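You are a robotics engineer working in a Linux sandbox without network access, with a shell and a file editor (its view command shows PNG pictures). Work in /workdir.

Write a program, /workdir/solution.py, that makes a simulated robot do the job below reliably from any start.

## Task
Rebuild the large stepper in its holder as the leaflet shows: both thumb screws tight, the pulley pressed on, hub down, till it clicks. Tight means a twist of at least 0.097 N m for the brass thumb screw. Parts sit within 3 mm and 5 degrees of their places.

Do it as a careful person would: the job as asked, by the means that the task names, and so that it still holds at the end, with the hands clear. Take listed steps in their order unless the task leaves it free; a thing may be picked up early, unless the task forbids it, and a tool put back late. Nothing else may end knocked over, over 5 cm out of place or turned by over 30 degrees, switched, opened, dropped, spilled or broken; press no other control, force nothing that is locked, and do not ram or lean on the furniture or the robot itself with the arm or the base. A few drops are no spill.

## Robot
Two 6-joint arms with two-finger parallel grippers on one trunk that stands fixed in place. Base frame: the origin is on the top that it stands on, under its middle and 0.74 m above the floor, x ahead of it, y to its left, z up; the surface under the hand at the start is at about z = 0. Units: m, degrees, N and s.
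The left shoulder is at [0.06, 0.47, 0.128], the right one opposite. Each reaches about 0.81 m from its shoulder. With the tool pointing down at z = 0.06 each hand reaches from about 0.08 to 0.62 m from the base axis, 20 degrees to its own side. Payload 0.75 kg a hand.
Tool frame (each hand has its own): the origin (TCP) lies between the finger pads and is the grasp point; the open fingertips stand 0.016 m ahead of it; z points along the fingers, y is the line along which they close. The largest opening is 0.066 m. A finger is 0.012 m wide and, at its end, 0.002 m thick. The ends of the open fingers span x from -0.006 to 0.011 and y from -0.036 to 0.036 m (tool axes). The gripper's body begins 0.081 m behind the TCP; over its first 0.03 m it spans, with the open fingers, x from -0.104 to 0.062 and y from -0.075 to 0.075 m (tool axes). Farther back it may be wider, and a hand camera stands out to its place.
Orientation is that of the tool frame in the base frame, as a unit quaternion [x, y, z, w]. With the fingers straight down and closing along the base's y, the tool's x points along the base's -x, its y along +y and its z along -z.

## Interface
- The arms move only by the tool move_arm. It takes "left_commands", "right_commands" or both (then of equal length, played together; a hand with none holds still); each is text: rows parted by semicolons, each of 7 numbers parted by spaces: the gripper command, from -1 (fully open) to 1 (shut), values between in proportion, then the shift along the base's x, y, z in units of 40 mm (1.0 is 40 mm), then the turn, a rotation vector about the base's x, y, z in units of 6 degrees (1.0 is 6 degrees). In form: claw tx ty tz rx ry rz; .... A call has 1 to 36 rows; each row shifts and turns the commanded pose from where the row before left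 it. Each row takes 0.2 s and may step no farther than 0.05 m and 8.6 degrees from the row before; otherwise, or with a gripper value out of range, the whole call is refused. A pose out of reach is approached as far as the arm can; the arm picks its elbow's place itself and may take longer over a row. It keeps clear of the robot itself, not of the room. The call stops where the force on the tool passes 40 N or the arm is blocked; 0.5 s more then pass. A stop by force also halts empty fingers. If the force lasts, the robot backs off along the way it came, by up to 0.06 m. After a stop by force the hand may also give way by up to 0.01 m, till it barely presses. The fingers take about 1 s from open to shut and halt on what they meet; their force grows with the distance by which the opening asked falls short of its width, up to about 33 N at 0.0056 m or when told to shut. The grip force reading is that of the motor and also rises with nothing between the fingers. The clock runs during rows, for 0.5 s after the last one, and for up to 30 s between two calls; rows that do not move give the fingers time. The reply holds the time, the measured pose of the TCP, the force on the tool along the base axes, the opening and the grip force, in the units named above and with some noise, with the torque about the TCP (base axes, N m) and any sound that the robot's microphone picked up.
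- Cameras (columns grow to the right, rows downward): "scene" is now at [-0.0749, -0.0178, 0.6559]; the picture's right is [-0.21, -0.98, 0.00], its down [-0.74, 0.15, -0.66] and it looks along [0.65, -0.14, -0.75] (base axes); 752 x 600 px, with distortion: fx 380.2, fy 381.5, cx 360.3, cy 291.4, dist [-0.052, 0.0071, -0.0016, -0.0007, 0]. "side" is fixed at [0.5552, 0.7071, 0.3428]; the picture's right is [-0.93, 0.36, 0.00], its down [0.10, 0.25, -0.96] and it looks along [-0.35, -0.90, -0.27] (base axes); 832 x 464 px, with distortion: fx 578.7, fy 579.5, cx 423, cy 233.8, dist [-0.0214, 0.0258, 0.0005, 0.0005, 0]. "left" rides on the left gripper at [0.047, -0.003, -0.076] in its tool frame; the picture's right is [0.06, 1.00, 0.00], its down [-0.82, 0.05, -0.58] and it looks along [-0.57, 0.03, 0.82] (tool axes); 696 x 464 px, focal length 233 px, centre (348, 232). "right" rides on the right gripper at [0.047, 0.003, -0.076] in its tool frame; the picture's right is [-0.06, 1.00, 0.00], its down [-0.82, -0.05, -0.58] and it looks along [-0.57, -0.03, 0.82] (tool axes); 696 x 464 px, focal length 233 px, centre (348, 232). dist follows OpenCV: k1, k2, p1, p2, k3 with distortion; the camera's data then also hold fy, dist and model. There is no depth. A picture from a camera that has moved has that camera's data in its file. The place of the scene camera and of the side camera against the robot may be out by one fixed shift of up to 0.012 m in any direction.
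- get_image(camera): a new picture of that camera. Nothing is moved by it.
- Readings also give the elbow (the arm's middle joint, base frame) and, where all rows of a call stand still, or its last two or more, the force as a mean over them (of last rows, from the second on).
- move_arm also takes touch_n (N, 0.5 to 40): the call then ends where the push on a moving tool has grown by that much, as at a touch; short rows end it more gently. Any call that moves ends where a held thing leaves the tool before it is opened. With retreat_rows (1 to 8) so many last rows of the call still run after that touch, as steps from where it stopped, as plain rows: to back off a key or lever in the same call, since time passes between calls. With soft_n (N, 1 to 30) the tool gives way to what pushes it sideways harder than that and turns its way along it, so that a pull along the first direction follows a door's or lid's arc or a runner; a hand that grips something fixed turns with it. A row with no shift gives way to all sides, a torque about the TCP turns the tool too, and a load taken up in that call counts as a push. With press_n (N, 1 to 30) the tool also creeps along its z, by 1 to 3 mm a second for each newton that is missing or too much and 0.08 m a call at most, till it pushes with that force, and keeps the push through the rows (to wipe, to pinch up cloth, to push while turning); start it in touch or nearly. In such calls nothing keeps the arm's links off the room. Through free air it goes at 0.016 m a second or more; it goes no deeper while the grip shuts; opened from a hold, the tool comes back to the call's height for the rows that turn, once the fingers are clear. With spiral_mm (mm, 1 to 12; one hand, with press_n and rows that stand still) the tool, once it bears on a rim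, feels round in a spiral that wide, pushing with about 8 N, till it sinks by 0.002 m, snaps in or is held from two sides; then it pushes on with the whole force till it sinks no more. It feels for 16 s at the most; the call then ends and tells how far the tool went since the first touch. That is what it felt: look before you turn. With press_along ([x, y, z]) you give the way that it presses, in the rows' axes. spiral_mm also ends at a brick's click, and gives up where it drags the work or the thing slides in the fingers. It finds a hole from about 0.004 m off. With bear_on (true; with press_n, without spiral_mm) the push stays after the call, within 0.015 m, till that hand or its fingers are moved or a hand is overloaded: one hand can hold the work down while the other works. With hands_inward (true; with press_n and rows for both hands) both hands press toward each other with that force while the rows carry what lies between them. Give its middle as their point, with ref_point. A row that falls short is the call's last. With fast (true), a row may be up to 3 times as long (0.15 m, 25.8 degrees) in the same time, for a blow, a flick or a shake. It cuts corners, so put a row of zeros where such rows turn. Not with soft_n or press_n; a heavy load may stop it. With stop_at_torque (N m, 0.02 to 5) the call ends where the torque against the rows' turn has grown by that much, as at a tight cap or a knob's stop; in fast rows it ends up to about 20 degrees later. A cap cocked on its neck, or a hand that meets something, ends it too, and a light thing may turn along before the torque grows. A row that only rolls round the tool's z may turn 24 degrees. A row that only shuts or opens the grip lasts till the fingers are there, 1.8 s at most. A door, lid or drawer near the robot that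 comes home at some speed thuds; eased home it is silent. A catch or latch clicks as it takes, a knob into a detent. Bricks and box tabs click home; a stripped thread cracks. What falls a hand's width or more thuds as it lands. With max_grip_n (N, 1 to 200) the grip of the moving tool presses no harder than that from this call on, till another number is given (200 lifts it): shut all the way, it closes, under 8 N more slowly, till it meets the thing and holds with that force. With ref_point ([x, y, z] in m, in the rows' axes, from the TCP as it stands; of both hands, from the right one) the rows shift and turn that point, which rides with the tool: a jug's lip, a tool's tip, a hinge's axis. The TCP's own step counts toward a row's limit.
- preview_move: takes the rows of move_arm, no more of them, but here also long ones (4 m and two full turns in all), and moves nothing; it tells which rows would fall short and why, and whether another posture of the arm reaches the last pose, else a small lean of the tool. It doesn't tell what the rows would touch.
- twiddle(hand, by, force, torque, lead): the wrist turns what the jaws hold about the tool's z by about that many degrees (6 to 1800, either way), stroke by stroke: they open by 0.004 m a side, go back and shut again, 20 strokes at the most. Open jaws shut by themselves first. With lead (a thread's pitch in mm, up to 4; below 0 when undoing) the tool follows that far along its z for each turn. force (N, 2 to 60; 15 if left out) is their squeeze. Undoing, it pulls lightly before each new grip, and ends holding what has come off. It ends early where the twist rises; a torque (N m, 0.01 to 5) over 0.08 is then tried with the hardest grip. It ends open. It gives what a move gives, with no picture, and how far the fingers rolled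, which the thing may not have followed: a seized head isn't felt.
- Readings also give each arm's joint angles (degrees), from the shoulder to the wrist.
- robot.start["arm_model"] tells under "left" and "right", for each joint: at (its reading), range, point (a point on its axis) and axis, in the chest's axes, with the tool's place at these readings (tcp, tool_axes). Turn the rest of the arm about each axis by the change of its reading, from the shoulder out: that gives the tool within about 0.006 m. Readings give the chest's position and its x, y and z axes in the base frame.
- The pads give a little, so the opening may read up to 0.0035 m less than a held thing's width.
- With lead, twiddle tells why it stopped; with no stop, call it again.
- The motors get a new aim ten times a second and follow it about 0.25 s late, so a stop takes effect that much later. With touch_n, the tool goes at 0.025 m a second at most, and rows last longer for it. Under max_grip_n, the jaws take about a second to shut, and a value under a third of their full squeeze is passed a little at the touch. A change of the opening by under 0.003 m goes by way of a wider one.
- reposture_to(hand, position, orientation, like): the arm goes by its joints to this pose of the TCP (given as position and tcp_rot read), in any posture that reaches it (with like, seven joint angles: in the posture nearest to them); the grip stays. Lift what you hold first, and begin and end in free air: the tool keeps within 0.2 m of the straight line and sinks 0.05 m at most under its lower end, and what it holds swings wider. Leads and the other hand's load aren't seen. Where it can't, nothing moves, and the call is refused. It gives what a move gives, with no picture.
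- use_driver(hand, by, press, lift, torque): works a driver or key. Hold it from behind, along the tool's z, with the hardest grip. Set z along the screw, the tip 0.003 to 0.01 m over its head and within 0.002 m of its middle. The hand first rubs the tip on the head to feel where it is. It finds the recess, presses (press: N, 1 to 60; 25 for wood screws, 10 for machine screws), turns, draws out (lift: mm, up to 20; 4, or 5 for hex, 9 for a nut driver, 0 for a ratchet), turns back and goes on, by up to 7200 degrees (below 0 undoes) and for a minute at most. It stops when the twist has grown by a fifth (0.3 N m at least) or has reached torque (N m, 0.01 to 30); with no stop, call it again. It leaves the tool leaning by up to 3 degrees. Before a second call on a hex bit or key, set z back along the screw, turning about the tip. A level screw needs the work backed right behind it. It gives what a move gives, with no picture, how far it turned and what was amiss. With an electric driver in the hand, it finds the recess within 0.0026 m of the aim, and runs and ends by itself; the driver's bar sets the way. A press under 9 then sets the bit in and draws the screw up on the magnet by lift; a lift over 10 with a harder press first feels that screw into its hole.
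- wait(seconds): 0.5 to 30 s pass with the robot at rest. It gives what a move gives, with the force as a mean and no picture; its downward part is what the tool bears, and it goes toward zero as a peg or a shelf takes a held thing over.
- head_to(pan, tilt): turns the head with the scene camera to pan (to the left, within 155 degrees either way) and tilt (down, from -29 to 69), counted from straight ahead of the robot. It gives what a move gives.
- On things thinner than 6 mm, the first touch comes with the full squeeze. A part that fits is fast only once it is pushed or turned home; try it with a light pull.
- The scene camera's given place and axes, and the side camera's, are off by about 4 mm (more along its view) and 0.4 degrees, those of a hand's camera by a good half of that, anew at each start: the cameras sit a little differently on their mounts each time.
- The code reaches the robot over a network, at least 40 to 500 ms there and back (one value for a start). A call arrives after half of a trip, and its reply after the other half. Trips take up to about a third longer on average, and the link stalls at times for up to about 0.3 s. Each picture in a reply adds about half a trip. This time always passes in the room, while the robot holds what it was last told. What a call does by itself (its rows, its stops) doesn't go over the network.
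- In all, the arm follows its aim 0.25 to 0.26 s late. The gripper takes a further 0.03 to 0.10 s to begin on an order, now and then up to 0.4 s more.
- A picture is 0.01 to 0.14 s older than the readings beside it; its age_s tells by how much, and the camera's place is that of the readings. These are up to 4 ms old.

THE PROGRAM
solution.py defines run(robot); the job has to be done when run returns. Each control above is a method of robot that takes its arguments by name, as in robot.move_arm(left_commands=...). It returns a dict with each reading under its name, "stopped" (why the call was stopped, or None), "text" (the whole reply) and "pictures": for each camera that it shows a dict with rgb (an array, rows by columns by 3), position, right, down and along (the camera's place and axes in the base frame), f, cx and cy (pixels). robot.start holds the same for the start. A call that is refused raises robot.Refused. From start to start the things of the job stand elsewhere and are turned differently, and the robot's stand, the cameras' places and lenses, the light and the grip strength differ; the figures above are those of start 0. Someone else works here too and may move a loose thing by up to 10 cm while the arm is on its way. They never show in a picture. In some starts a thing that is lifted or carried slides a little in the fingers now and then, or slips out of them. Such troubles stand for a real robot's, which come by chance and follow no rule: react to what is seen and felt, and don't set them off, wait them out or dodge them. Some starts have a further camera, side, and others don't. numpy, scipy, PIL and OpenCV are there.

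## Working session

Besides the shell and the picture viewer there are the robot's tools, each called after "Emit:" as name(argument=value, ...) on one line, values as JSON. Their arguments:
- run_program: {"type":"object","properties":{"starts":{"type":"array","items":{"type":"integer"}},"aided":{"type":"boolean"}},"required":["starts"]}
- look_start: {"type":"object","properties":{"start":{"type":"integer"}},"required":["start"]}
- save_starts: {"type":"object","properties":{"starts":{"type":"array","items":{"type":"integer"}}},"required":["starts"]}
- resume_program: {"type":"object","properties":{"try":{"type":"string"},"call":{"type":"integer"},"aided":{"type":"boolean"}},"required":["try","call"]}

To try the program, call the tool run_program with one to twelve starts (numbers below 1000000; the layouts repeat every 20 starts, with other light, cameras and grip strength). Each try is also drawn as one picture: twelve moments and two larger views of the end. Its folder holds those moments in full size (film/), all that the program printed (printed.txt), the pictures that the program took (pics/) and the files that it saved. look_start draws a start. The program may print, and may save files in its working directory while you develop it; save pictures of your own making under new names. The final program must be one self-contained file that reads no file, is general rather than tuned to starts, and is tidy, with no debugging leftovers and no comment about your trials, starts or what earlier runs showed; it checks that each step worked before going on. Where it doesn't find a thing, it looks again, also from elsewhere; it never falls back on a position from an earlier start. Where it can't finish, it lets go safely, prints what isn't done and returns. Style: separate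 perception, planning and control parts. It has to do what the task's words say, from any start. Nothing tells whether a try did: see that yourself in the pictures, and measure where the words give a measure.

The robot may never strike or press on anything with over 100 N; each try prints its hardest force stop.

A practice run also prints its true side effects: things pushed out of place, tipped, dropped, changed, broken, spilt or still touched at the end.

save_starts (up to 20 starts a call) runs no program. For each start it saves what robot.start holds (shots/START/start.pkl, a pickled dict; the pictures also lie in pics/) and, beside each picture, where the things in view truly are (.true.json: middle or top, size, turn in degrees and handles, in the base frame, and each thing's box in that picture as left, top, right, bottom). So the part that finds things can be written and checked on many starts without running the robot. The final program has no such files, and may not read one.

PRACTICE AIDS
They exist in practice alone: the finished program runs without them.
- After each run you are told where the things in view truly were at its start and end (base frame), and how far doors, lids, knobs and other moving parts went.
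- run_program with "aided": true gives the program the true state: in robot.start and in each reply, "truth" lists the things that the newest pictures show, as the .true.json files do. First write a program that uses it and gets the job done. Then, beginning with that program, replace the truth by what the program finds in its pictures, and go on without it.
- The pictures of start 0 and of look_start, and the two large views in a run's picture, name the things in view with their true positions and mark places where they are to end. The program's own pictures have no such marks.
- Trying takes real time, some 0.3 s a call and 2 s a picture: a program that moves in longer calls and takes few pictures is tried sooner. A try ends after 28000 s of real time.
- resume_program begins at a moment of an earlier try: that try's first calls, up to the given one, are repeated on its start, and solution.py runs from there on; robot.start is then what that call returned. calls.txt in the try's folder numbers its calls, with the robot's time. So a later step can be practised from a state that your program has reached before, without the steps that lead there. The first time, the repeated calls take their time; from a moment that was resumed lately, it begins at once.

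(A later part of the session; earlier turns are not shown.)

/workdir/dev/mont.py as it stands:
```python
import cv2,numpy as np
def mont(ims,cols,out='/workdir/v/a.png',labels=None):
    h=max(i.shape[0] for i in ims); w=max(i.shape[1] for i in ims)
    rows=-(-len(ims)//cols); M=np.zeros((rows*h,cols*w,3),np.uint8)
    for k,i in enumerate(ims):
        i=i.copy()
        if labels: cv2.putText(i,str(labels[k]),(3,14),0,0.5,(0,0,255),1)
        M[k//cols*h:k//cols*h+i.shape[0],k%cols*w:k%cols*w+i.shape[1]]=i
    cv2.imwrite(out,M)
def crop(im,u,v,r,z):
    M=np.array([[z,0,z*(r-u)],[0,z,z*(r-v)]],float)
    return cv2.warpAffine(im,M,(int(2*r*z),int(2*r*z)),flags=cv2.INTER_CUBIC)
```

```bash
cd /workdir && cat dev/hooks.py build.py dev/lib.py dev/x_tight.py dev/tw2.py; ls runs/019_start417 runs/019_start413 | head -60
```

```text
# ---------------- dev hooks (never in the final file) ----------------
import pickle, time, traceback, functools, io, base64, zlib
np.set_printoptions(precision=2, suppress=True, linewidth=220)
U6 = np.r_[[MM]*3, [DEG]*3]
OUT = open('trace.txt', 'w'); RESUME = None
class Rec:
    def __init__(s, robot):
        s._r = robot; s.start = robot.start; s.Refused = robot.Refused; s.log = []; s.truth = {}; s.t = 0; s.dbg = []
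        s._note('start', {}, robot.start)
    def _note(s, name, kw, r):
        n = len(s.log); e = dict(r); e['pictures'] = {}
        for c, p in r['pictures'].items():
            e['pictures'][c] = {k: v for k, v in p.items() if k != 'rgb'}
            if SAVE: cv2.imwrite('im%03d_%s.png' % (n, c), np.asarray(p['rgb'])[..., ::-1])
        e['call'] = name; e['kw'] = kw; s.log.append(e); s.t = r.get('t', s.t)
        if r.get('truth'):
            s.truth = {}
            for t in r['truth']: s.truth.setdefault(t['name'], []).append(t)
        if r.get('stopped'): say('STOP', r['stopped'][:250])
        extra = [l for l in r.get('text', '').split('\n') if l and not l.startswith(('t:', 'left', 'right', 'chest', 'head', 'truth', 'stopped'))]
        extra += [l for l in r.get('text', '').split('\n') if l.startswith(('left ', 'right ')) and 'joints allow' not in l]
        if extra and name != 'get_image' and name != 'start': say('TEXT', extra)
    def __getattr__(s, name):
        if name.startswith('__'): raise AttributeError(name)
        def f(**kw):
            r = getattr(s._r, name)(**kw); s._note(name, kw, r); return r
        return f
REC = None; SAVE = True; JOB = None
def say(*a): print('[%3d %4.0f]' % ((len(REC.log) - 1, REC.t) if REC else (0, 0)), *a, flush=True, file=OUT)
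def hook(cls, name, before=None, after=None):
    if not hasattr(cls, name): return
    f = getattr(cls, name)
    @functools.wraps(f)
    def g(*a, **k):
        if before: before(*a, **k)
        r = f(*a, **k)
        if after: after(r, *a, **k)
        return r
    setattr(cls, name, g)
def off_seat(thing, T):
    rel = inverse(JOB.seat(thing)) @ T; y = yaw_of(rel)
    return to_twist(rel @ turn(-Z * (np.round(y / np.pi) * np.pi if thing.kind.symmetry else y))) / U6
def _acc(eyes, hand, thing, fit):
    seen = hand.camera().inverse() @ thing.estimate()
    rel = ''
    try:
        e = off_seat(thing, hand.camera().T @ fit.T)
        if np.linalg.norm(e[:2]) < 20: rel = ' seat%s' % np.round(e, 1)
    except Exception: pass
    if fit.visible > 0: say('   %s %-13s sup %.2f vis %3.0f sur %.1f %s d%s%s' % (hand.name[0], thing.kind.name, fit.support, fit.visible, fit.surprise, 'ok ' if merit(fit) >= Eyes.CONVINCING else 'meh' if merit(fit) >= Eyes.PASSABLE and fit.visible > 40 else 'BAD', np.round(to_twist(inverse(seen.T) @ fit.T) / U6, 1), rel))
    REC.dbg.append(dict(n=len(REC.log) - 1, cam=hand.name, kind=thing.kind.name, T=fit.T, prior=seen.T, cov=eyes.belief.covariance(seen), sup=fit.support, tool=inverse(hand.camera().T) @ hand.T, opening=hand.opening,
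                        others=[(o.kind.name, inverse(hand.camera().T) @ o.T) for o in eyes.things if o.found and o is not thing]))
hook(Eyes, 'accept', before=_acc)
def _sent(r, arm, *a, **k):
    say(' move %s pos %s lag %s F %s open %.1f' % (arm.hand.name[0], np.round(arm.hand.T[:3, 3] * 1e3, 1), (arm.linkage.solve(arm.aim) - arm.hand.angles) / DEG, arm.reading('contact_force'), arm.hand.opening * 1e3))
hook(Arm, 'send', after=_sent)
def _followed(r, arm, targets, still=1, **k):
    step = still * MM; G = arm.hand.pose_for(targets[-1]); T = arm.hand.T; b = unit((G[:3, 3] - arm.linkage.shoulder) * [1, 1, 0]); d = (carry(T, Z * .017) - carry(G, Z * .017)) / MM
    say('  miss %s step %.0f free %d rad %.1f tan %.1f z %.1f turn %.2f' % (arm.hand.name[0], step / MM, k.get('free', True), d @ b, d @ np.cross(Z, b), d[2], np.linalg.norm(rotation_vector(T @ inverse(G))) / DEG))
hook(Arm, 'follow_angles', after=_followed)
hook(Arm, 'roll', after=lambda r, arm, angle, *a, **k: say('ROLL %.0f twist %.3f lag %s pos %s open %.1f grip %.1f F %s' % (angle / DEG, -float(arm.reading('wrist_torque') @ arm.hand.T[:3, 2]), (arm.linkage.solve(arm.aim) - arm.hand.angles) / DEG, np.round(arm.hand.T[:3, 3] * 1e3, 1), arm.hand.opening * 1e3, arm.reading('grasp_force'), arm.reading('contact_force'))))
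def _pick(job, thing, p):
    say('PICK', thing.kind.name, p.hand.name, 'at', np.round(thing.T[:3, 3] * 1e3), 'tilt %.0f slant %.0f/%.0f cost %.2f' % (tilt_of(thing.T) / DEG, slant(thing.T @ p.grip.T) / DEG, slant(p.grip.T) / DEG, p.cost), np.round(p.hand.angles_for(thing.T @ p.grip.T) / DEG))
hook(Bench, 'pick', before=_pick)
hook(Survey, 'take', after=lambda r, sv, thing, found, camera: say('SURVEY', thing.kind.name, np.round(thing.middle * 1e3), 'tilt %.0f yaw %.0f score %.2f guises %d' % (tilt_of(thing.T) / DEG, yaw_of(thing.T) / DEG, found[0].score, len(thing.guises))))
hook(Survey, 'from_head', after=lambda r, sv, pan: say('HEAD', pan, 'leaflet', sv.leaflet and (np.round(sv.leaflet.T[:2, 3], 3), round(yaw_of(sv.leaflet.T) / DEG)), 'places', len(sv.places), 'clutter', len(sv.clutter)))
hook(Eyes, 'identify', after=lambda r, eyes, hand, thing, margin: say('IDENT', thing.kind.name, r, thing.identified, np.round(thing.middle * 1e3), 'tilt %.0f yaw %.0f' % (tilt_of(thing.T) / DEG, yaw_of(thing.T) / DEG), getattr(eyes, 'merits', '')))
hook(Job, 'firm_turn', after=lambda r, job, hand, screw, stance: say('FIRM %s free %.3f height %.1f tilt %.0f' % (np.round(r, 3).tolist(), np.mean(job.free_twists[hand] or [0]), job.height(screw), stance[1] / DEG)))
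hook(Bench, 'put_down', after=lambda r, job, hand, thing: say('PUT', thing.kind.name, np.round(thing.middle * 1e3), 'tilt %.1f' % (tilt_of(thing.T) / DEG)))
hook(Job, 'lower', after=lambda r, job, hand, thing, goal, *a, **k: say('LOWER', thing.kind.name, 'to', np.round(off_seat(thing, goal)[:3], 1), 'got', np.round(off_seat(thing, thing.T), 1)))
hook(Job, 'settle', before=lambda job, thing, *a, **k: say('SETTLE', thing.kind.name, np.round(off_seat(thing, thing.T), 1)))
for _c in (Bench, Job):
    for _n in [n for n in vars(_c) if n in ('install', 'inspect', 'set_in', 'let_go', 'tighten', 'press_home', 'put_down', 'recover', 'shift', 'find', 'check_motor', 'doubt', 'wind_up', 'finish')]:
        hook(_c, _n, before=lambda *a, _n=_n, **k: say('==', _n, [x.kind.name for x in a if isinstance(x, Thing)]))
hook(Trouble, '__init__', before=lambda t, *a: say('TROUBLE', *a))
class _P(pickle.Pickler):
    def persistent_id(s, o):
        if o is REC: return 'REC'
        if o is REC.start: return 'START'
        if isinstance(o, (type, Kind)): return next((k for k, v in globals().items() if v is o), None)
class _U(pickle.Unpickler):
    def persistent_load(s, k): return REC.start if k == 'START' else globals()[k]
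def _check(job, *a):
    with open('check%03d.pkl' % (len(REC.log) - 1), 'wb') as f: _P(f).dump({k: v for k, v in vars(job).items() if k != 'setbacks'})
hook(Job, 'attempt', before=_check)
_init = Job.__init__
def _new(job, robot):
    global JOB; JOB = job
    if RESUME: vars(job).update(_U(io.BytesIO(zlib.decompress(base64.b64decode(RESUME)))).load()); job.setbacks = Counter()
    else: _init(job, robot)
Job.__init__ = _new
_run = run
def run(robot):
    global REC
    REC = Rec(robot); t0 = time.time()
    try: _run(REC)
    except Exception: say(traceback.format_exc()); print(traceback.format_exc()[-600:])
    finally:
        if SAVE: pickle.dump((REC.log, REC.dbg), open('log.pkl', 'wb'))
        for h in JOB.hands: say(h.name, 'offsets', JOB.belief.values[h.name, 'offsets'] / DEG, 'slack', JOB.arms[h].slack.state[6:] / DEG)
        print('END left %d twists %s calls %d robot %.0f s real %.0f s cpu %.0f s' % (len(JOB.steps_left()), np.round(list(JOB.twists.values()), 3).tolist(), len(REC.log), REC.t, time.time() - t0, time.process_time()))
import sys,glob,base64,zlib
mode=sys.argv[1] if len(sys.argv)>1 else 'dev'
parts=[open(f).read() for f in sorted(glob.glob('/workdir/src/*.py'))]
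if mode!='final': parts=[p.replace('        best = int(np.argmax(merits))\n','        best = int(np.argmax(merits)); self.merits = merits\n') for p in parts]; parts.append(open('/workdir/dev/hooks.py').read())
for f in sys.argv[2:]: parts.append('\nRESUME=%r\n'%base64.b64encode(zlib.compress(open(f,'rb').read())).decode() if f.endswith('.pkl') else open(f).read())
open('/workdir/solution.py','w').write(''.join(parts)); compile(''.join(parts),'s','exec'); print('built',mode,sum(p.count('\n') for p in parts),'lines')
import sys,glob,pickle,json,time; sys.path.insert(0,'/workdir/dev')
for _f in sorted(glob.glob('/workdir/src/*.py')): exec(compile(open(_f).read(),_f,'exec'))
from mont import *
np.set_printoptions(precision=2,suppress=True,linewidth=220)
KINDS={k.name:k for k in (HOLDER,REAR_CAP,STATOR,ROTOR,FRONT_CAP,SCREW,PULLEY)}
U6=np.r_[[MM]*3,[DEG]*3]
def load(run): return pickle.load(open(f'/workdir/runs/{run}/log.pkl','rb'))
def view_of(run,L,n,cam=None):
    cam=cam or list(L[n]['pictures'])[0]; c=dict(L[n]['pictures'][cam]); c['rgb']=cv2.imread(f'/workdir/runs/{run}/im%03d_%s.png'%(n,cam))[...,::-1]; return View(c)
def screens_of(d):
    return [(fingers_shape(d['opening']),d['tool'],.8*MM)]+[(KINDS[k].shape,T,0.) for k,T in d['others'] if np.linalg.norm(T[:3,3]-d['T'][:3,3])<.12]
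def overlay(run,L,D,n,size=500,r=None,dots=True):
    v=view_of(run,L,n); ds=[(d,trace(v,KINDS[d['kind']].shape,d['T'],screens_of(d))) for d in D if d['n']==n]
    ds=[x for x in ds if len(x[1].pixels)]
    px=np.vstack([t.pixels for d,t in ds if d['kind']!='holder' or len(ds)==1] or [np.array([[0,0],[696,464]])]); c=(px.max(0)+px.min(0))/2
    r=r or (px.max(0)-px.min(0)).max()/2+25; z=size/2/r
    im=crop((255*(v.rgb[...,::-1]/255)**0.7).astype(np.uint8),*c,r,z)
    for d,t in ds if dots else ():
        for p,w in zip(t.pixels,t.weights): cv2.circle(im,tuple(((p-c+r)*z*16).astype(int)),14,(0,255,0) if d['sup']>.55 else (0,0,255),-1,cv2.LINE_AA,4)
    return im
def rows_of(text): return np.array([[float(x) for x in r.split()] for r in text.split(';')])
def aims(L,h):
    """integrated commanded pose per call; segment number grows at each reset"""
    A=read_pose(L[0],h); seg=0
    for n,e in enumerate(L):
        t=e['kw'].get(h+'_commands'); mine=t or e['kw'].get('hand')==h
        if t:
            for r in rows_of(t): A=pose(A[:3,3]+r[1:4]*.04,(turn(r[4:]*6*DEG)@A)[:3,:3])
        if mine:
            if e['stopped'] or not t or 'press_n' in e['kw']: A=read_pose(e,h); seg+=1
            yield n,e,A,seg
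def plot(series,out='/workdir/v/a.png',cols=3,W=520,H=300):
    ims=[]
    for title,x,y,c in series:
        im=np.full((H,W,3),255,np.uint8); x,y=np.array(x,float),np.array(y,float); x0,x1,y0,y1=x.min(),x.max(),y.min(),y.max()
        for a,b,k in zip(x,y,np.broadcast_to(c,x.shape)): cv2.circle(im,(int(10+(a-x0)/(x1-x0+1e-9)*(W-20)),int(H-10-(b-y0)/(y1-y0+1e-9)*(H-30))),2,[(200,0,0),(0,0,220),(0,150,0),(0,150,200),(150,0,150),(0,0,0)][int(k)%6],-1)
        cv2.putText(im,'%s x[%.2f %.2f] y[%.2f %.2f]'%(title,x0,x1,y0,y1),(3,12),0,.45,(0,0,0),1); cv2.rectangle(im,(0,0),(W-1,H-1),(0,0,0)); ims.append(im)
    mont(ims,cols,out)
class _U(pickle.Unpickler):
    def persistent_load(s,k): return None if k in('REC','START') else globals()[k]
def job_at(run,n):
    import __main__
    for k,v in list(globals().items()):
        if isinstance(v,type): setattr(__main__,k,v)
    job=Job.__new__(Job); vars(job).update(_U(open(f'/workdir/runs/{run}/check%03d.pkl'%n,'rb')).load()); return job

def _yaw(job, hand, screw):
    r = job.robot.get_image(camera='scene'); p = screw.T[:2, 3]
    s = [t for t in r.get('truth', []) if t['name'] == 'brass thumb screw']
    return min(s, key=lambda t: np.linalg.norm(np.array(t['centre'][:2]) - p))['yaw'] if s else None
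def _exp(job):
    for k, screw in enumerate(job.screws):
        _, hand, *stance = plan_twist(job.hands, screw, job.obstacles(but=screw)); arm = job.call_on(hand)
        job.turns_left[screw] = 2170 * DEG if k == 0 else 2240 * DEG
        job.run_down(hand, screw, stance); free = np.mean(job.free_twists[hand])
        say('X down', _yaw(job, hand, screw), 'free %.3f' % free)
        def stroke(n, angle, pace):
            job.grip_head(hand, screw, stance, hand.angles[5] if hand.angles[5] < 30 * DEG else -job.STROKE / 2, 200)
            out = []
            for _ in range(n):
                arm.roll(angle * DEG, pace * DEG); t = arm.twist() - free; out.append('%.2f@%s' % (t, _yaw(job, hand, screw)))
            g = arm.reading('grasp_force'); job.leave_head(hand, screw); say('X', angle, pace, 'grip', g, ' '.join(out), 'end', _yaw(job, hand, screw))
        if k == 0:
            stroke(16, 5, 5); stroke(8, 5, 5)
            for _ in range(4): stroke(3, 20, 5)
            for _ in range(2): stroke(3, 20, 20)
            stroke(10, -5, 5)
        else:
            for _ in range(2): stroke(3, 20, 20)
            for _ in range(2): stroke(3, 20, 2)
            for tq in (0.1, 0.13, 0.2):
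                job.grip_head(hand, screw, stance, hand.angles[5] if hand.angles[5] < 30 * DEG else -job.STROKE / 2, 200)
                r = arm.note(job.robot.twiddle(hand=hand.name, by=40, force=60, torque=tq)); arm.guess_aim(); arm.claw = claw_for(TWIST_OPENING)
                say('X twiddle', tq, _yaw(job, hand, screw), r['stopped'], [l for l in r['text'].split('\n') if not l.startswith(('t:', 'left_', 'right_', 'chest', 'head', 'truth'))])
                job.leave_head(hand, screw)
        arm.move(raised(hand.T, 0.03), 0.008)
Job.run = _exp
import re,glob,sys,numpy as np
for f in sorted(glob.glob('/workdir/runs/%s_*/trace.txt'%sys.argv[1])):
    screws=[]; 
    for l in open(f):
        if '== tighten' in l: screws.append(dict(free=[],grips=[[]],F=[]))
        m=re.search(r'ROLL 20 twist ([-\d.]+).*grip ([\d.]+)',l)
        if m:
            if float(m[2])<18: screws[-1]['free'].append(float(m[1]))
            else: screws[-1]['grips'][-1].append(float(m[1])); screws[-1]['F'].append(float(m[2]))
        if 'FIRM' in l: screws[-1]['grips'].append([]); screws[-1]['tilt']=l.split()[-1]
    for s in screws:
        g=[x for x in s['grips'] if x]
        if g: print(f.split('/')[3][-3:],'F %.0f tilt %s'%(np.mean(s['F']),s['tilt']),'free %.3f(%d)'%(np.mean(s['free'] or [0]),len(s['free'])),'first %.3f later %.3f'%(np.mean([x[0] for x in g]),np.mean(sum([x[1:] for x in g],[]) or [0])),'|',' '.join('%d:%.2f'%(len(x),np.mean(x)) for x in g))
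runs/019_start413:
calls.txt
check000.pkl
check004.pkl
check039.pkl
check060.pkl
check091.pkl
check129.pkl
check160.pkl
check195.pkl
check345.pkl
check454.pkl
check477.pkl
check479.pkl
film
film.png
im000_left.png
im000_right.png
im000_scene.png
im000_side.png
im004_scene.png
im006_left.png
im008_left.png
im010_left.png
im012_left.png
im014_left.png
im016_left.png
im018_left.png
im021_left.png
im023_left.png
im025_left.png
im027_left.png
im029_left.png
im031_left.png
im033_left.png
im035_left.png
im039_left.png
im041_left.png
im043_left.png
im045_left.png
im047_left.png
im050_left.png
im052_left.png
im054_left.png
im056_left.png
im060_left.png
im062_left.png
im064_left.png
im066_left.png
im068_left.png
im071_left.png
im073_left.png
im075_left.png
im077_left.png
im079_left.png
im081_left.png
im083_left.png
im085_left.png
im087_left.png
im091_left.png
```

```bash
cd /workdir && python dev/tw2.py 019; python dev/tw2.py 018; cat src/a_geometry.py | head -40; cat src/d_edges.py
```

```text
403 F 33 tilt 2 free 0.092(7) first 0.141 later 0.178 | 4:0.13 7:0.12 3:0.13 3:0.23 3:0.21 3:0.24 3:0.22
403 F 33 tilt 0 free 0.106(7) first 0.207 later 0.258 | 3:0.26 3:0.23 3:0.23 3:0.24
405 F 29 tilt 0 free 0.077(7) first 0.113 later 0.139 | 7:0.08 7:0.10 4:0.15 3:0.18 3:0.19 3:0.20
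405 F 29 tilt 2 free 0.100(7) first 0.183 later 0.214 | 2:0.15 3:0.22 3:0.21 3:0.20 3:0.22
407 F 33 tilt 0 free 0.098(7) first 0.182 later 0.264 | 3:0.24 3:0.22 3:0.22 2:0.27
407 F 33 tilt 8 free 0.093(7) first 0.243 later 0.208 | 1:0.24 3:0.24 2:0.21 3:0.21
409 F 33 tilt 0 free 0.095(7) first 0.190 later 0.246 | 3:0.23 3:0.23 3:0.23 3:0.21
409 F 33 tilt 0 free 0.094(7) first 0.136 later 0.144 | 6:0.09 7:0.07 3:0.21 3:0.20 3:0.21 3:0.21
410 F 33 tilt 0 free 0.083(7) first 0.248 later 0.265 | 3:0.28 3:0.23 3:0.25 2:0.28
410 F 33 tilt 0 free 0.079(7) first 0.206 later 0.254 | 3:0.21 3:0.30 3:0.23 3:0.22
411 F 25 tilt 2 free 0.081(7) first 0.205 later 0.151 | 3:0.17 3:0.15 3:0.18 3:0.19 3:0.16 3:0.16 3:0.16 3:0.18 3:0.17 3:0.18 3:0.16 3:0.18
411 F 25 tilt 0 free 0.000(0) first 0.185 later 0.175 | 3:0.18 3:0.17 3:0.18 3:0.15 3:0.20 3:0.16 3:0.20
411 F 25 tilt 2 free 0.105(7) first 0.225 later 0.173 | 3:0.21 3:0.19 3:0.19 3:0.20 3:0.19 3:0.17 3:0.19 3:0.19 3:0.18 3:0.20
413 F 24 tilt 0 free 0.088(7) first 0.189 later 0.160 | 3:0.17 3:0.18 3:0.16 3:0.17 3:0.18 3:0.19 3:0.14 3:0.16
413 F 24 tilt 0 free 0.081(7) first 0.132 later 0.212 | 3:0.19 3:0.20 3:0.17 3:0.18
415 F 33 tilt 0 free 0.089(7) first 0.251 later 0.197 | 3:0.24 3:0.22 3:0.19 3:0.21
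415 F 33 tilt 0 free 0.127(7) first 0.224 later 0.244 | 3:0.24 3:0.25 3:0.25 3:0.21
416 F 30 tilt 6 free 0.111(7) first 0.203 later 0.210 | 2:0.23 3:0.19 3:0.20 3:0.21 3:0.21 3:0.21 3:0.20
416 F 30 tilt 0 free 0.117(7) first 0.265 later 0.228 | 3:0.24 3:0.23 3:0.25 3:0.24
418 F 23 tilt 2 free 0.117(7) first 0.192 later 0.185 | 3:0.21 3:0.20 6:0.19 3:0.21 3:0.20 3:0.19 3:0.20 7:0.15
418 F 23 tilt 0 free 0.107(7) first 0.180 later 0.174 | 3:0.21 4:0.16 3:0.19 4:0.15 7:0.17 3:0.17 4:0.18 3:0.21
import functools
import itertools
from collections import Counter
from dataclasses import dataclass, field

import cv2
import numpy as np
from scipy.spatial import ConvexHull, cKDTree
from scipy.spatial.transform import Rotation

# =============================================================================
# Geometry. A pose is a 4x4 matrix; a twist is (shift in m, turn in rad).
# =============================================================================
MM = 1e-3
DEG = np.pi / 180
X, Y, Z = np.eye(3)


def pose(at=(0, 0, 0), axes=None):
    T = np.eye(4)
    T[:3, 3] = at
    if axes is not None:
        T[:3, :3] = axes
    return T


def turn(vector):
    """The pose that turns about the origin by a rotation vector."""
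    return pose(axes=cv2.Rodrigues(np.asarray(vector, float))[0])


def inverse(T):
    return pose(-T[:3, :3].T @ T[:3, 3], T[:3, :3].T)


def carry(T, points):
    return np.asarray(points) @ T[:3, :3].T + T[:3, 3]


def rotation_vector(R):


# =============================================================================
# Perception, part 1: fitting a shape's edges to a picture
# =============================================================================
class View:
    """A picture as a pinhole camera would take it. `place` is the camera's pose as given."""

    def __init__(self, picture):
        rgb = np.asarray(picture["rgb"])
        self.focal = float(picture["f"])
        self.centre = np.array([picture["cx"], picture["cy"]], float) - 0.5
        if picture.get("dist") is not None:
            rgb = self._undistorted(rgb, picture)
        axes = np.array([picture["right"], picture["down"], picture["along"]]).T
        self.place = pose(picture["position"], Rotation.from_matrix(axes).as_matrix())
        self.rgb = rgb.astype(np.float32)
        grey = self.rgb.mean(axis=2)
        red, green, blue = np.moveaxis(self.rgb, 2, 0)
        colour = [cv2.GaussianBlur(c, (0, 0), 0.9) for c in ((red - blue) * 0.9, (green - (red + blue) / 2) * 0.9)]
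        self.tones = np.dstack([cv2.GaussianBlur(grey, (0, 0), 0.6), *colour])
        grain = np.median(np.abs(cv2.Sobel(self.tones[..., 0], cv2.CV_32F, 1, 0) / 8))
        self.faint = 1.2 + 2.0 * grain      # the slope of an edge that counts for half
        self.size = np.array(grey.shape[::-1])

    def _undistorted(self, rgb, picture):
        given = np.array([[self.focal, 0, self.centre[0]], [0, picture.get("fy", self.focal), self.centre[1]], [0, 0, 1]])
        wanted = given.copy()
        wanted[1, 1] = self.focal
        maps = cv2.initUndistortRectifyMap(given, np.array(picture["dist"], float), None, wanted,
                                           rgb.shape[1::-1], cv2.CV_32FC1)
        return cv2.remap(rgb, *maps, cv2.INTER_CUBIC, borderMode=cv2.BORDER_REPLICATE)

    def project(self, points):
        """Pixels of points given in the camera's frame."""
        points = np.asarray(points)
        return points[..., :2] / np.maximum(points[..., 2:], 1e-3) * self.focal + self.centre

    def ray(self, pixel):
        return unit(np.r_[(np.asarray(pixel) - self.centre) / self.focal, 1])

    def holds(self, pixels, border=3):
        return ((pixels > border) & (pixels < self.size - 1 - border)).all(axis=-1)

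    def sample(self, image, pixels):
        pixels = pixels.astype(np.float32)
        return cv2.remap(image, pixels[..., 0], pixels[..., 1], cv2.INTER_LINEAR, borderMode=cv2.BORDER_REPLICATE)


@dataclass
class Trace:
    """The visible edges of a shape, drawn into a picture."""
    edges: Edges
    pixels: np.ndarray
    normals: np.ndarray     # across the edge, in the picture
    motion: np.ndarray      # pixels moved per twist of the shape, N x 2 x 6
    weights: np.ndarray
    dark: np.ndarray        # true where the picture must get brighter along the normal
    index: np.ndarray


def trace(view, shape, T, screens=()):
    """Draws a shape with pose T in the camera's frame; screens are (shape, pose, margin) that may hide it."""
    eye = inverse(T)[:3, 3]
    edges = shape.edges(eye)
    points = carry(T, edges.points)
    keep = (edges.weights > 0) & (points[:, 2] > 0.02) & view.holds(view.project(points))
    keep[keep] = ~shape.hides(edges.points[keep], eye, -0.25 * MM)
    for screen, place, margin in screens:
        back = inverse(place)
        keep[keep] = ~screen.hides(carry(back, points[keep]), back[:3, 3], margin)
    edges, points = edges[keep], points[keep]
    lens = np.zeros((len(points), 2, 3))
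    lens[:, 0, 0] = lens[:, 1, 1] = 1
    lens[:, :, 2] = -points[:, :2] / points[:, 2:]
    lens = lens * (view.focal / points[:, 2, None, None]) @ T[:3, :3]
    along = np.einsum("nij,nj->ni", lens, edges.tangents)
    stretch = np.linalg.norm(along, axis=1) + 1e-9
    normals = np.c_[along[:, 1], -along[:, 0]] / stretch[:, None]
    side = (np.einsum("nij,nj->ni", lens, edges.outward) * normals).sum(axis=1)
    normals[side < 0] *= -1
    motion = np.concatenate([lens, np.cross(edges.points[:, None], lens)], axis=2)
    pixels = view.project(points)
    weights = edges.weights * np.clip(2.5 * stretch * points[:, 2] / view.focal, 0, 1)
    return Trace(edges, pixels, normals, motion, weights * distinctness(pixels, normals, edges.curve),
                 side != 0, np.flatnonzero(keep))


def distinctness(pixels, normals, curve):
    """Lowers the weight of points that crowd each other or lie next to another, parallel edge."""
    result = np.ones(len(pixels))
    if len(pixels) < 2:
        return result
    i, j = cKDTree(pixels).query_pairs(6.0, output_type="ndarray").T
    gap = pixels[j] - pixels[i]
    rival = ((curve[i] != curve[j]) & (np.abs((normals[i] * normals[j]).sum(axis=1)) > 0.9)
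             & (np.abs((gap * normals[i]).sum(axis=1)) < 2.2))
    result[np.r_[i[rival], j[rival]]] = 0.25
    crowd = np.clip(1 - np.linalg.norm(gap, axis=1) / 3, 0, 1) * (curve[i] == curve[j])
    return result / (1 + np.bincount(np.r_[i, j], np.r_[crowd, crowd], len(pixels)))


def edge_candidates(view, drawn, reach, count=4):
    """The strongest steps of tone across each edge point: their offsets (px) and how sure each is."""
    offsets = np.arange(-reach - 1.0, reach + 1.01, 0.5)
    across = drawn.pixels[:, None] + offsets[None, :, None] * drawn.normals[:, None]
    sideways = drawn.normals[:, None, ::-1] * [1, -1]
    profile = sum(view.sample(view.tones, across + s * sideways) for s in (-1.0, 0.0, 1.0)) / 3
    slope = profile[:, 2:] - profile[:, :-2]
    strength = np.linalg.norm(slope, axis=2)
    strength[drawn.dark] = np.maximum(slope[drawn.dark, :, 0], 0)
    before, here, after = strength[:, :-2], strength[:, 1:-1], strength[:, 2:]
    peak = (here > before) & (here >= after)
    found = offsets[2:-2] + 0.25 * (after - before) / np.maximum(2 * here - before - after, 1e-6) * peak
    sure = peak * here ** 2 / (here ** 2 + view.faint ** 2)
    sure *= np.sqrt(here / np.maximum(here.max(axis=1, keepdims=True), 1e-6))
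    best = np.argsort(-sure, axis=1)[:, :count]
    return np.take_along_axis(found, best, 1), np.take_along_axis(sure, best, 1)


@dataclass
class Fit:
    """A shape's pose in the camera's frame, and how well the picture bears it out."""
    T: np.ndarray
    covariance: np.ndarray      # of a twist in the shape's frame, the prior included
    information: np.ndarray     # the picture's part alone
    support: float              # the share of the visible edges that the picture shows
    visible: float              # the weight of the visible edges
    surprise: float             # distance from the prior, in standard deviations
    pull: np.ndarray = field(default=None, repr=False)      # information times the picture's own offset from T


EDGE_NOISE = 0.8    # px; more than the scatter, since neighbouring points err alike


def fit_edges(view, shape, prior, covariance, start=None, screens=(), reaches=(8, 4, 2.5)):
    """Refines a pose, from start, against the picture and a Gaussian prior."""
    T = prior if start is None else start
    stiffness = np.linalg.inv(covariance)
    information, pull, support, visible = np.zeros((6, 6)), np.zeros(6), 0.0, 0.0
    for reach in reaches:
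        drawn = trace(view, shape, T, screens)
        if len(drawn.pixels) < 6:
            support = visible = 0.0
            break
        found, sure = edge_candidates(view, drawn, reach)
        J = np.einsum("ni,nij->nj", drawn.normals, drawn.motion)
        towards_prior = to_twist(inverse(T) @ prior)
        step = np.zeros(6)
        for width in np.geomspace(reach / 2, reach / 5, 7):
            closeness = sure * np.exp(-0.5 * ((found - (J @ step)[:, None]) / width) ** 2)
            share = closeness / (closeness.sum(axis=1, keepdims=True) + 0.25)
            weights = drawn.weights[:, None] * share / max(EDGE_NOISE, width) ** 2
            information = J.T @ (J * weights.sum(axis=1)[:, None])
            pull = J.T @ (weights * found).sum(axis=1)
            step = np.linalg.solve(information + stiffness, pull + stiffness @ towards_prior)
        T = T @ from_twist(step)
        pull = pull - information @ step
        miss = found - (J @ step)[:, None]
        visible = drawn.weights.sum()
        support = drawn.weights @ (np.sqrt(sure) * np.exp(-0.5 * (miss / 0.7) ** 2)).max(axis=1) / visible
    offset = to_twist(inverse(prior) @ T)
    return Fit(T, np.linalg.inv(information + stiffness), information, support, visible,
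               np.sqrt(offset @ stiffness @ offset), pull)


def slope_maps(view):
    """How sure an edge is at each pixel, for eight directions of its normal: any edge, and dark to bright."""
    if not hasattr(view, "slopes"):
        gx, gy = (cv2.Sobel(view.tones, cv2.CV_32F, *order) / 8 for order in ((1, 0), (0, 1)))
        xx, xy, yy = ((a * b).sum(axis=2) for a, b in ((gx, gx), (gx, gy), (gy, gy)))
        scale = xx + yy + np.float32(2 * view.faint) ** 2
        plain, rising = [], []
        for a in np.arange(8) * np.pi / 8:
            c, s = np.float32(np.cos(a)), np.float32(np.sin(a))
            power = c * c * xx + 2 * c * s * xy + s * s * yy
            plain.append(cv2.GaussianBlur((2 * power - xx - yy) / scale, (0, 0), 0.8))
            rising.append(cv2.GaussianBlur((c * gx[..., 0] + s * gy[..., 0]) / np.sqrt(scale), (0, 0), 0.8))
        view.slopes = np.stack(plain + rising)
    return view.slopes


def search_shifts(view, shape, T, reach, screens=(), step_px=2.0):
    """Slides a shape across the line of sight by up to reach (m). Gives the best score and pose."""
    drawn = trace(view, shape, T, screens)
    if drawn.weights.sum() < 6:
        return 0.0, T
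    chosen = np.flatnonzero(drawn.weights > 0.1)
    chosen = chosen[::len(chosen) // 160 + 1]
    sight = unit(T[:3, :3].T @ T[:3, 3])
    first = unit(np.cross(sight, Y if abs(sight[1]) < 0.9 else X))
    basis = np.array([first, np.cross(sight, first)])
    step = step_px * T[2, 3] / view.focal
    ticks = np.arange(-int(reach / step), int(reach / step) + 1) * step
    grid = np.stack(np.meshgrid(ticks, ticks), axis=-1).reshape(-1, 2)
    shifts = grid[np.linalg.norm(grid, axis=1) <= reach + 1e-9] @ basis
    spots = drawn.pixels[chosen, :, None] + drawn.motion[chosen, :, :3] @ shifts.T
    u, v = (np.clip(spots[:, k] + 0.5, 0, view.size[k] - 1).astype(np.int32) for k in (0, 1))
    direction = np.round(np.arctan2(*drawn.normals[chosen].T[::-1]) / (np.pi / 8)).astype(int) % 16
    dark = drawn.dark[chosen]
    values = slope_maps(view)[(direction % 8 + 8 * dark)[:, None], v, u]
    weights = drawn.weights[chosen]
    scores = (weights * np.where(dark & (direction >= 8), -1, 1)) @ values / weights.sum()
    best = int(np.argmax(scores))
    return float(scores[best]), T @ pose(shifts[best])Traceback (most recent call last):
  File "/workdir/dev/tw2.py", line 9, in <module>
    else: screws[-1]['grips'][-1].append(float(m[1])); screws[-1]['F'].append(float(m[2]))
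          ~~~~~~^^^^
IndexError: list index out of range
```

```bash
cd /workdir && cut -c1-220 runs/019_start417/trace.txt | grep -v " miss " | head -150; cat runs/019_start417/printed.txt
```

```text
[  0    0] == find ['holder']
[  1    3]  move l pos [329.9 301.1 250.8] lag [ 0.11 -1.1  -0.09 -0.07 -0.11  0.31] F [ 3.9 -3.4  2.5] open 66.0
[  2    7]  move r pos [ 329.7 -298.9  251.8] lag [-0.42 -1.21  0.21 -0.1  -0.   -0.77] F [5.6 4.3 3. ] open 66.0
[  4    8] SURVEY holder [446.  55.  15.] tilt 0 yaw -102 score 0.82 guises 0
[  4    8] SURVEY stator [415. 301.  25.] tilt 0 yaw 53 score 0.89 guises 0
[  4    8] SURVEY rear end cap [163. 262.  14.] tilt 0 yaw 176 score 0.86 guises 0
[  4    8] SURVEY front end cap [217. 115.  14.] tilt 0 yaw 95 score 0.90 guises 0
[  4    8] SURVEY pulley [ 235. -284.   14.] tilt 0 yaw -0 score 0.80 guises 2
[  4    8] SURVEY thumb screw [ 363. -181.   77.] tilt 0 yaw 0 score 0.81 guises 0
[  4    8] SURVEY thumb screw [ 424. -180.   77.] tilt 0 yaw 0 score 0.78 guises 1
[  4    8] SURVEY rotor [293.  68.  33.] tilt 0 yaw -0 score 0.54 guises 2
[  4    8] HEAD 0 leaflet (array([0.54, 0.05]), 0) places 151 clutter 3
[  4    8] == install ['rear end cap']
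[  4    8] == check_motor []
[  5   17]  move l pos [437.3  96.7 152. ] lag [-0.12 -0.46 -0.96 -0.69 -0.03  0.73] F [-5.4  4.9 -0.9] open 66.0
[  6   17]    l holder        sup 0.61 vis 239 sur 1.1 ok  d[10.3  4.1  0.1 -0.2  0.1 -0.8]
[  7   22]  move l pos [441.2  55.5 127.6] lag [-0.17 -0.72  0.01  0.14  0.02  0.01] F [ 0.4 -0.6  2.6] open 66.0
[  8   22]    l holder        sup 0.75 vis 245 sur 0.8 ok  d[-0.2 -0.8 -1.  -0.5 -0.2  0.1]
[  9   26]  move l pos [444.8  55.2 107.8] lag [ 0.3  -0.76 -0.31  0.2   0.29 -0.16] F [ 2.9 -4.4  2.4] open 66.0
[ 10   26]    l holder        sup 0.66 vis 201 sur 0.9 ok  d[ 0.6  0.2 -0.6  0.2  0.1 -0.1]
[ 10   26] == inspect ['rear end cap']
[ 11   31]  move l pos [175.  239.2  95.3] lag [-0.12 -0.21 -0.06  0.21  0.08 -0.44] F [ 0.6 -0.2  3.5] open 66.0
[ 12   31]    l rear end cap  sup 0.87 vis 203 sur 1.8 ok  d[-5.5  2.4 -5.7  0.5  1.2  0.1]
[ 12   31] IDENT rear end cap True True [169. 254.   8.] tilt 1 yaw 176 [0.86 0.66 0.81 0.66]
[ 12   31] PICK rear end cap left at [169. 254.  -0.] tilt 0 slant 10/10 cost 1.29 [-59. -10. 145. -10.  37.  44.]
[ 13   36]  move l pos [170.1 253.4  53.8] lag [ 0.08 -0.23  0.11  0.17 -0.07 -0.47] F [-0.3 -1.   2.4] open 66.0
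[ 14   36]    l rear end cap  sup 0.80 vis 237 sur 1.0 ok  d[-0.2 -0.3 -0.3  0.3  0.4  0. ]
[ 15   38]  move l pos [170.  254.5  39.7] lag [-0.41 -0.02  0.18  0.06 -0.29 -0.24] F [ 0.4 -1.1  2.2] open 66.0
[ 16   38]    l rear end cap  sup 0.78 vis 242 sur 0.7 ok  d[-0.1  0.2 -0.1  0.2  0.1 -0.1]
[ 17   40]  move l pos [168.9 254.9  25.4] lag [-0.22 -0.08  0.12 -0.03 -0.25 -0.08] F [ 0.3 -0.6  2.3] open 66.0
[ 18   40]    l rear end cap  sup 0.74 vis 251 sur 0.8 ok  d[ 0.  -0.2  0.1  0.1  0.1  0.1]
[ 20   44]  move l pos [169.  253.4  51.7] lag [ 0.07 -1.17 -0.77  0.15  0.23 -0.33] F [ 0.3  0.3 -4.9] open 56.2
[ 21   44]    l rear end cap  sup 0.77 vis 241 sur 0.7 ok  d[ 0.6  0.8  0.2  0.1  0.  -0.1]
[ 21   44] == set_in ['rear end cap']
[ 22   50] STOP stopped in row 24 (left hand): the held thing left the tool; the commanded pose is now the measured one
[ 22   50] TROUBLE the left arm was stopped: stopped in row 24 (left hand): the held thing left the tool; the commanded pose is now the measured one
[ 22   50] == recover []
[ 23   53]  move l pos [447.7  49.9 193.9] lag [ 0.13  0.71 -3.36  0.31  1.1   0.06] F [-4.1  6.  -1.2] open 0.0
[ 24   56]  move l pos [328.5 299.9 250. ] lag [ 0.53 -1.04 -0.4   0.08  0.32  0.38] F [ 5.4 -3.7  3.3] open 0.0
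[ 25   56] SURVEY stator [418. 292.  25.] tilt 0 yaw 52 score 0.90 guises 0
[ 25   56] SURVEY front end cap [220. 107.  14.] tilt 0 yaw 94 score 0.90 guises 0
[ 25   56] SURVEY pulley [ 238. -289.   14.] tilt 0 yaw -0 score 0.78 guises 2
[ 25   56] SURVEY thumb screw [ 364. -187.   77.] tilt 0 yaw 0 score 0.82 guises 0
[ 25   56] SURVEY thumb screw [ 425. -187.   77.] tilt 0 yaw 0 score 0.79 guises 1
[ 25   56] HEAD 0 leaflet (array([0.54, 0.05]), 0) places 150 clutter 3
[ 25   56] == install ['rear end cap']
[ 25   56] == check_motor []
[ 26   63]  move l pos [431.4 121.2 227.3] lag [-0.14 -0.55 -0.8  -0.44 -0.29  0.35] F [-6.9  6.  -3.4] open 0.0
[ 27   63]    l holder        sup 0.59 vis 100 sur 1.0 ok  d[-0.6  0.2  0.8 -0.1 -0.1  0.1]
[ 27   63] == set_in ['rear end cap']
[ 28   69]  move l pos [446.4  47.1  60.8] lag [-0.13 -0.79  0.36  0.15 -0.42 -0.4 ] F [ 1.  -0.5  2.1] open 0.0
[ 28   69] TROUBLE the rear end cap has left the fingers
[ 28   69] == recover []
[ 28   69] == doubt ['rear end cap']
[ 30   73]  move l pos [446.6  47.8  91.7] lag [ 0.05 -2.01 -1.23  0.11  0.63 -0.02] F [ 1.5 -2.5 -2.9] open 14.0
[ 31   78]  move l pos [330.7 300.2 253.1] lag [ 0.24 -1.56  0.47 -0.09 -0.05  0.  ] F [ 4.2 -3.9  1.5] open 14.0
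[ 32   78] SURVEY stator [417. 293.  25.] tilt 0 yaw 52 score 0.90 guises 0
[ 32   78] SURVEY front end cap [219. 108.  14.] tilt 0 yaw 94 score 0.90 guises 0
[ 32   78] SURVEY pulley [ 237. -289.   14.] tilt 0 yaw -0 score 0.78 guises 2
[ 32   78] SURVEY thumb screw [ 364. -186.   77.] tilt 0 yaw 0 score 0.80 guises 0
[ 32   78] SURVEY thumb screw [ 425. -186.   77.] tilt 0 yaw 0 score 0.78 guises 1
[ 32   78] HEAD 0 leaflet (array([0.54, 0.05]), 0) places 150 clutter 3
[ 32   78] == install ['rear end cap']
[ 32   78] == check_motor []
[ 33   85]  move l pos [438.8  91.2 154.3] lag [-0.47 -0.84 -0.58 -0.05 -0.31 -0.09] F [-5.5  4.8 -2.1] open 66.0
[ 34   85]    l holder        sup 0.58 vis 163 sur 0.9 ok  d[ 0.1 -0.6 -0.7 -0.1  0.2 -0.1]
[ 34   85] == inspect ['rear end cap']
[ 35   89]  move l pos [450.6  44.3 105. ] lag [-0.38 -1.02  0.86  0.2  -0.73 -0.39] F [ 1.4 -0.4  2.7] open 66.0
[ 36   89] IDENT rear end cap False False [448.  48.  21.] tilt 0 yaw -102 [0.34 0.36 0.33 0.33]
[ 37   95]  move l pos [435.9  44.7 102.5] lag [-0.3  -0.65 -0.01  0.11  0.13 -0.44] F [ 1.1 -0.9  3.5] open 66.0
[ 38   95] IDENT rear end cap False False [448.  48.  21.] tilt 0 yaw -102 [0.33 0.36 0.34 0.33]
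[ 39  104]  move l pos [450.1  60.3 100.8] lag [ 0.24 -0.59 -0.41 -0.22  0.21 -0.04] F [ 1.6 -1.5  2.6] open 66.0
[ 40  104] IDENT rear end cap False False [448.  48.  21.] tilt 0 yaw -102 [0.38 0.33 0.38 0.33]
[ 40  104] TROUBLE the rear end cap isn't where it was seen
[ 40  104] == recover []
[ 41  110]  move l pos [449.2  60.5 137.2] lag [-0.06 -2.19 -1.02  0.28  0.19 -0.83] F [-0.2 -0.3 -4.3] open 66.0
[ 42  114]  move l pos [329.  299.5 252.3] lag [ 0.32 -1.24 -0.06  0.24  0.31 -0.3 ] F [ 5.2 -3.6  1.8] open 66.0
[ 43  114] SURVEY stator [418. 293.  25.] tilt 0 yaw 52 score 0.90 guises 0
[ 43  114] SURVEY front end cap [219. 108.  14.] tilt 0 yaw 94 score 0.90 guises 0
[ 43  114] SURVEY pulley [ 237. -289.   14.] tilt 0 yaw 0 score 0.78 guises 2
[ 43  114] SURVEY thumb screw [ 364. -186.   77.] tilt 0 yaw 0 score 0.78 guises 0
[ 43  114] SURVEY thumb screw [ 425. -186.   77.] tilt 0 yaw 0 score 0.78 guises 1
[ 43  114] HEAD 0 leaflet (array([0.54, 0.05]), 0) places 150 clutter 4
[ 43  114] == install ['rear end cap']
[ 43  114] == find ['rear end cap']
[ 44  114] SURVEY stator [418. 293.  25.] tilt 0 yaw 53 score 0.90 guises 0
[ 44  114] SURVEY front end cap [219. 108.  14.] tilt 0 yaw 94 score 0.90 guises 0
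[ 44  114] SURVEY pulley [ 238. -289.   14.] tilt 0 yaw -0 score 0.79 guises 2
[ 44  114] SURVEY thumb screw [ 364. -187.   77.] tilt 0 yaw 0 score 0.80 guises 0
[ 44  114] SURVEY thumb screw [ 425. -186.   77.] tilt 0 yaw 0 score 0.77 guises 1
[ 44  114] HEAD 0 leaflet (array([0.54, 0.05]), 0) places 150 clutter 4
[ 46  122] SURVEY stator [418. 293.  25.] tilt 0 yaw 52 score 0.90 guises 0
[ 46  122] SURVEY front end cap [220. 109.  14.] tilt 0 yaw 94 score 0.92 guises 0
[ 46  122] SURVEY pulley [ 238. -288.   14.] tilt 0 yaw 0 score 0.75 guises 2
[ 46  122] SURVEY thumb screw [ 364. -186.   77.] tilt 0 yaw -0 score 0.82 guises 0
[ 46  122] SURVEY thumb screw [ 425. -186.   77.] tilt 0 yaw 0 score 0.76 guises 0
[ 46  122] HEAD 20 leaflet (array([0.54, 0.05]), 0) places 147 clutter 3
[ 48  127] SURVEY stator [417. 292.  25.] tilt 0 yaw 52 score 0.91 guises 0
[ 48  127] SURVEY front end cap [218. 107.  14.] tilt 0 yaw 94 score 0.89 guises 0
[ 48  127] SURVEY pulley [ 237. -290.   14.] tilt 0 yaw 0 score 0.85 guises 1
[ 48  127] SURVEY thumb screw [ 363. -187.   77.] tilt 0 yaw 0 score 0.79 guises 1
[ 48  127] SURVEY thumb screw [ 424. -186.   77.] tilt 0 yaw 0 score 0.77 guises 1
[ 48  127] HEAD -20 leaflet (array([0.54, 0.05]), 0) places 140 clutter 3
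[ 49  134]  move l pos [261.   70.4 198.2] lag [-0.52 -0.44 -1.07  0.07  0.17 -0.03] F [-3.4  6.4 -1.7] open 66.0
[ 50  134] SURVEY front end cap [224. 109.  14.] tilt 2 yaw 94 score 0.62 guises 0
[ 50  134] SURVEY thumb screw [ 427. -194.   77.] tilt 0 yaw -0 score 0.77 guises 0
[ 50  134] SURVEY thumb screw [ 364. -193.   77.] tilt 0 yaw 0 score 0.75 guises 0
[ 50  134] SURVEY rotor [298.  63.  33.] tilt 0 yaw -0 score 0.64 guises 0
[ 51  140]  move l pos [330.1 299.9 252.2] lag [ 0.18 -1.38 -0.48 -0.08  0.01  0.2 ] F [-0.7 -0.1 -3.4] open 66.0
[ 52  144]  move r pos [259.7 -67.7 196.4] lag [ 0.19 -0.77 -0.67 -0.17 -0.16 -0.43] F [-2.7 -7.1 -3. ] open 66.0
[ 53  144] SURVEY stator [415. 250.  24.] tilt 4 yaw 145 score 0.66 guises 0
[ 53  144] SURVEY rear end cap [526. 154.  14.] tilt 1 yaw 39 score 0.43 guises 0
[ 53  144] SURVEY thumb screw [ 405. -198.   77.] tilt 1 yaw 0 score 0.76 guises 2
[ 54  152]  move r pos [ 329.3 -299.5  249.7] lag [-0.25 -1.1  -1.1  -0.07  0.39 -0.2 ] F [-0.7  0.8 -3. ] open 66.0
[ 54  152] == check_motor []
[ 55  156]  move l pos [439.5  89.3 152.2] lag [-0.44 -1.02 -0.5  -0.23 -0.3   0.17] F [-5.6  4.9 -1.2] open 66.0
[ 56  156]    l holder        sup 0.49 vis 233 sur 0.5 meh d[-0.1 -0.6  0.1 -0.1  0.1 -0. ]
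[ 56  156] == inspect ['rear end cap']
[ 57  160]  move l pos [536.6 153.5 100.4] lag [ 0.13 -1.01  0.38 -0.01 -0.15 -0.44] F [ 1.  -0.4  2.6] open 66.0
[ 58  160] IDENT rear end cap False False [532. 156.  14.] tilt 1 yaw 39 [0.34 0.32 0.31 0.31]
[ 59  173]  move l pos [520.7 150.2  99.6] lag [-0.36 -0.78  0.28  0.32 -0.23 -0.43] F [ 2.1 -1.   3. ] open 66.0
[ 60  173] IDENT rear end cap False False [532. 156.  14.] tilt 1 yaw 39 [0.34 0.3  0.33 0.31]
[ 61  188]  move l pos [533.7 169.4  99.7] lag [ 0.09 -0.85  0.42 -0.31 -0.39  0.02] F [ 0.5 -0.8  1.9] open 66.0
[ 62  188] IDENT rear end cap False False [532. 156.  14.] tilt 1 yaw 39 [0.29 0.24 0.27 0.26]
[ 62  188] TROUBLE the rear end cap isn't where it was seen
[ 62  188] == recover []
[ 63  201]  move l pos [534.5 168.9 135.1] lag [-0.2  -2.84  0.28  0.14 -0.69 -0.33] F [ 0.4  0.4 -3.3] open 66.0
[ 64  206]  move l pos [328.7 300.8 250. ] lag [-0.47 -1.15 -0.31  0.2   0.41 -0.49] F [ 3.8 -1.5  0.6] open 66.0
[ 66  207] SURVEY stator [418. 293.  25.] tilt 0 yaw 52 score 0.91 guises 0
[ 66  207] SURVEY rear end cap [553.  71.  14.] tilt 2 yaw -84 score 0.44 guises 0
[ 66  207] SURVEY front end cap [219. 108.  14.] tilt 0 yaw 94 score 0.90 guises 0
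[ 66  207] SURVEY pulley [ 238. -289.   14.] tilt 0 yaw -0 score 0.78 guises 2
[ 66  207] SURVEY thumb screw [ 364. -187.   77.] tilt 0 yaw 0 score 0.81 guises 0
[ 66  207] SURVEY thumb screw [ 425. -186.   77.] tilt 0 yaw 0 score 0.76 guises 1
[ 66  207] HEAD 0 leaflet (array([0.54, 0.05]), 0) places 150 clutter 4
[ 66  207] == install ['rear end cap']
[ 66  207] == check_motor []
[ 67  215]  move l pos [438.1  89.9 153.6] lag [-0.43 -0.56 -0.83 -0.21 -0.3   0.3 ] F [-5.5  4.7 -1.5] open 66.0
[ 68  215]    l holder        sup 0.51 vis 233 sur 0.6 meh d[-0.2 -0.4 -0.  -0.1  0.2 -0.1]
[ 68  215] == inspect ['rear end cap']
[ 69  219]  move l pos [543.7  77.3  99.9] lag [ 0.21 -0.85  0.33  0.07 -0.42 -0.37] F [ 1.7 -1.7  1.8] open 66.0
[ 70  219] IDENT rear end cap False False [553.  71.  14.] tilt 2 yaw -84 [0.3  0.33 0.29 0.31]
[ 71  226]  move l pos [514.9  57.3  88.4] lag [-0.29 -0.42 -0.53  0.17  0.02  0.07] F [ 1.6 -1.3  2.4] open 66.0
[ 72  226] IDENT rear end cap False False [553.  71.  14.] tilt 2 yaw -84 [0.34 0.3  0.37 0.32]
[ 72  226] TROUBLE the rear end cap isn't where it was seen
[ 72  226] == recover []
[ 73  230]  move l pos [514.8  56.5 123.6] lag [-0.01 -2.16 -1.16  0.1   0.34  0.17] F [-0.3  0.  -3. ] open 66.0
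[ 74  234]  move l pos [328.7 299.3 251.9] lag [ 0.39 -1.03 -0.17 -0.16  0.37  0.47] F [ 4.5 -3.2  2.3] open 66.0
[ 75  234] SURVEY stator [418. 293.  25.] tilt 0 yaw 53 score 0.90 guises 0
[ 75  234] SURVEY rear end cap [511.  68.  13.] tilt 2 yaw -163 score 0.38 guises 0
Trouble: the left arm was stopped: stopped in row 24 (left hand): the held thing left the tool; the commanded pose is now the measured one
Trouble: the rear end cap has left the fingers
Trouble: the rear end cap isn't where it was seen
Trouble: the rear end cap isn't where it was seen
Trouble: the rear end cap isn't where it was seen
Trouble: the rear end cap isn't where it was seen
Not done: install the rear end cap.
Not done: install the stator.
Not done: install the rotor.
Not done: install the front end cap.
Not done: install the thumb screw.
Not done: install the thumb screw.
Not done: tighten the thumb screw.
Not done: tighten the thumb screw.
Not done: install the pulley.
END left 9 twists [] calls 85 robot 269 s real 412 s cpu 81 s
```

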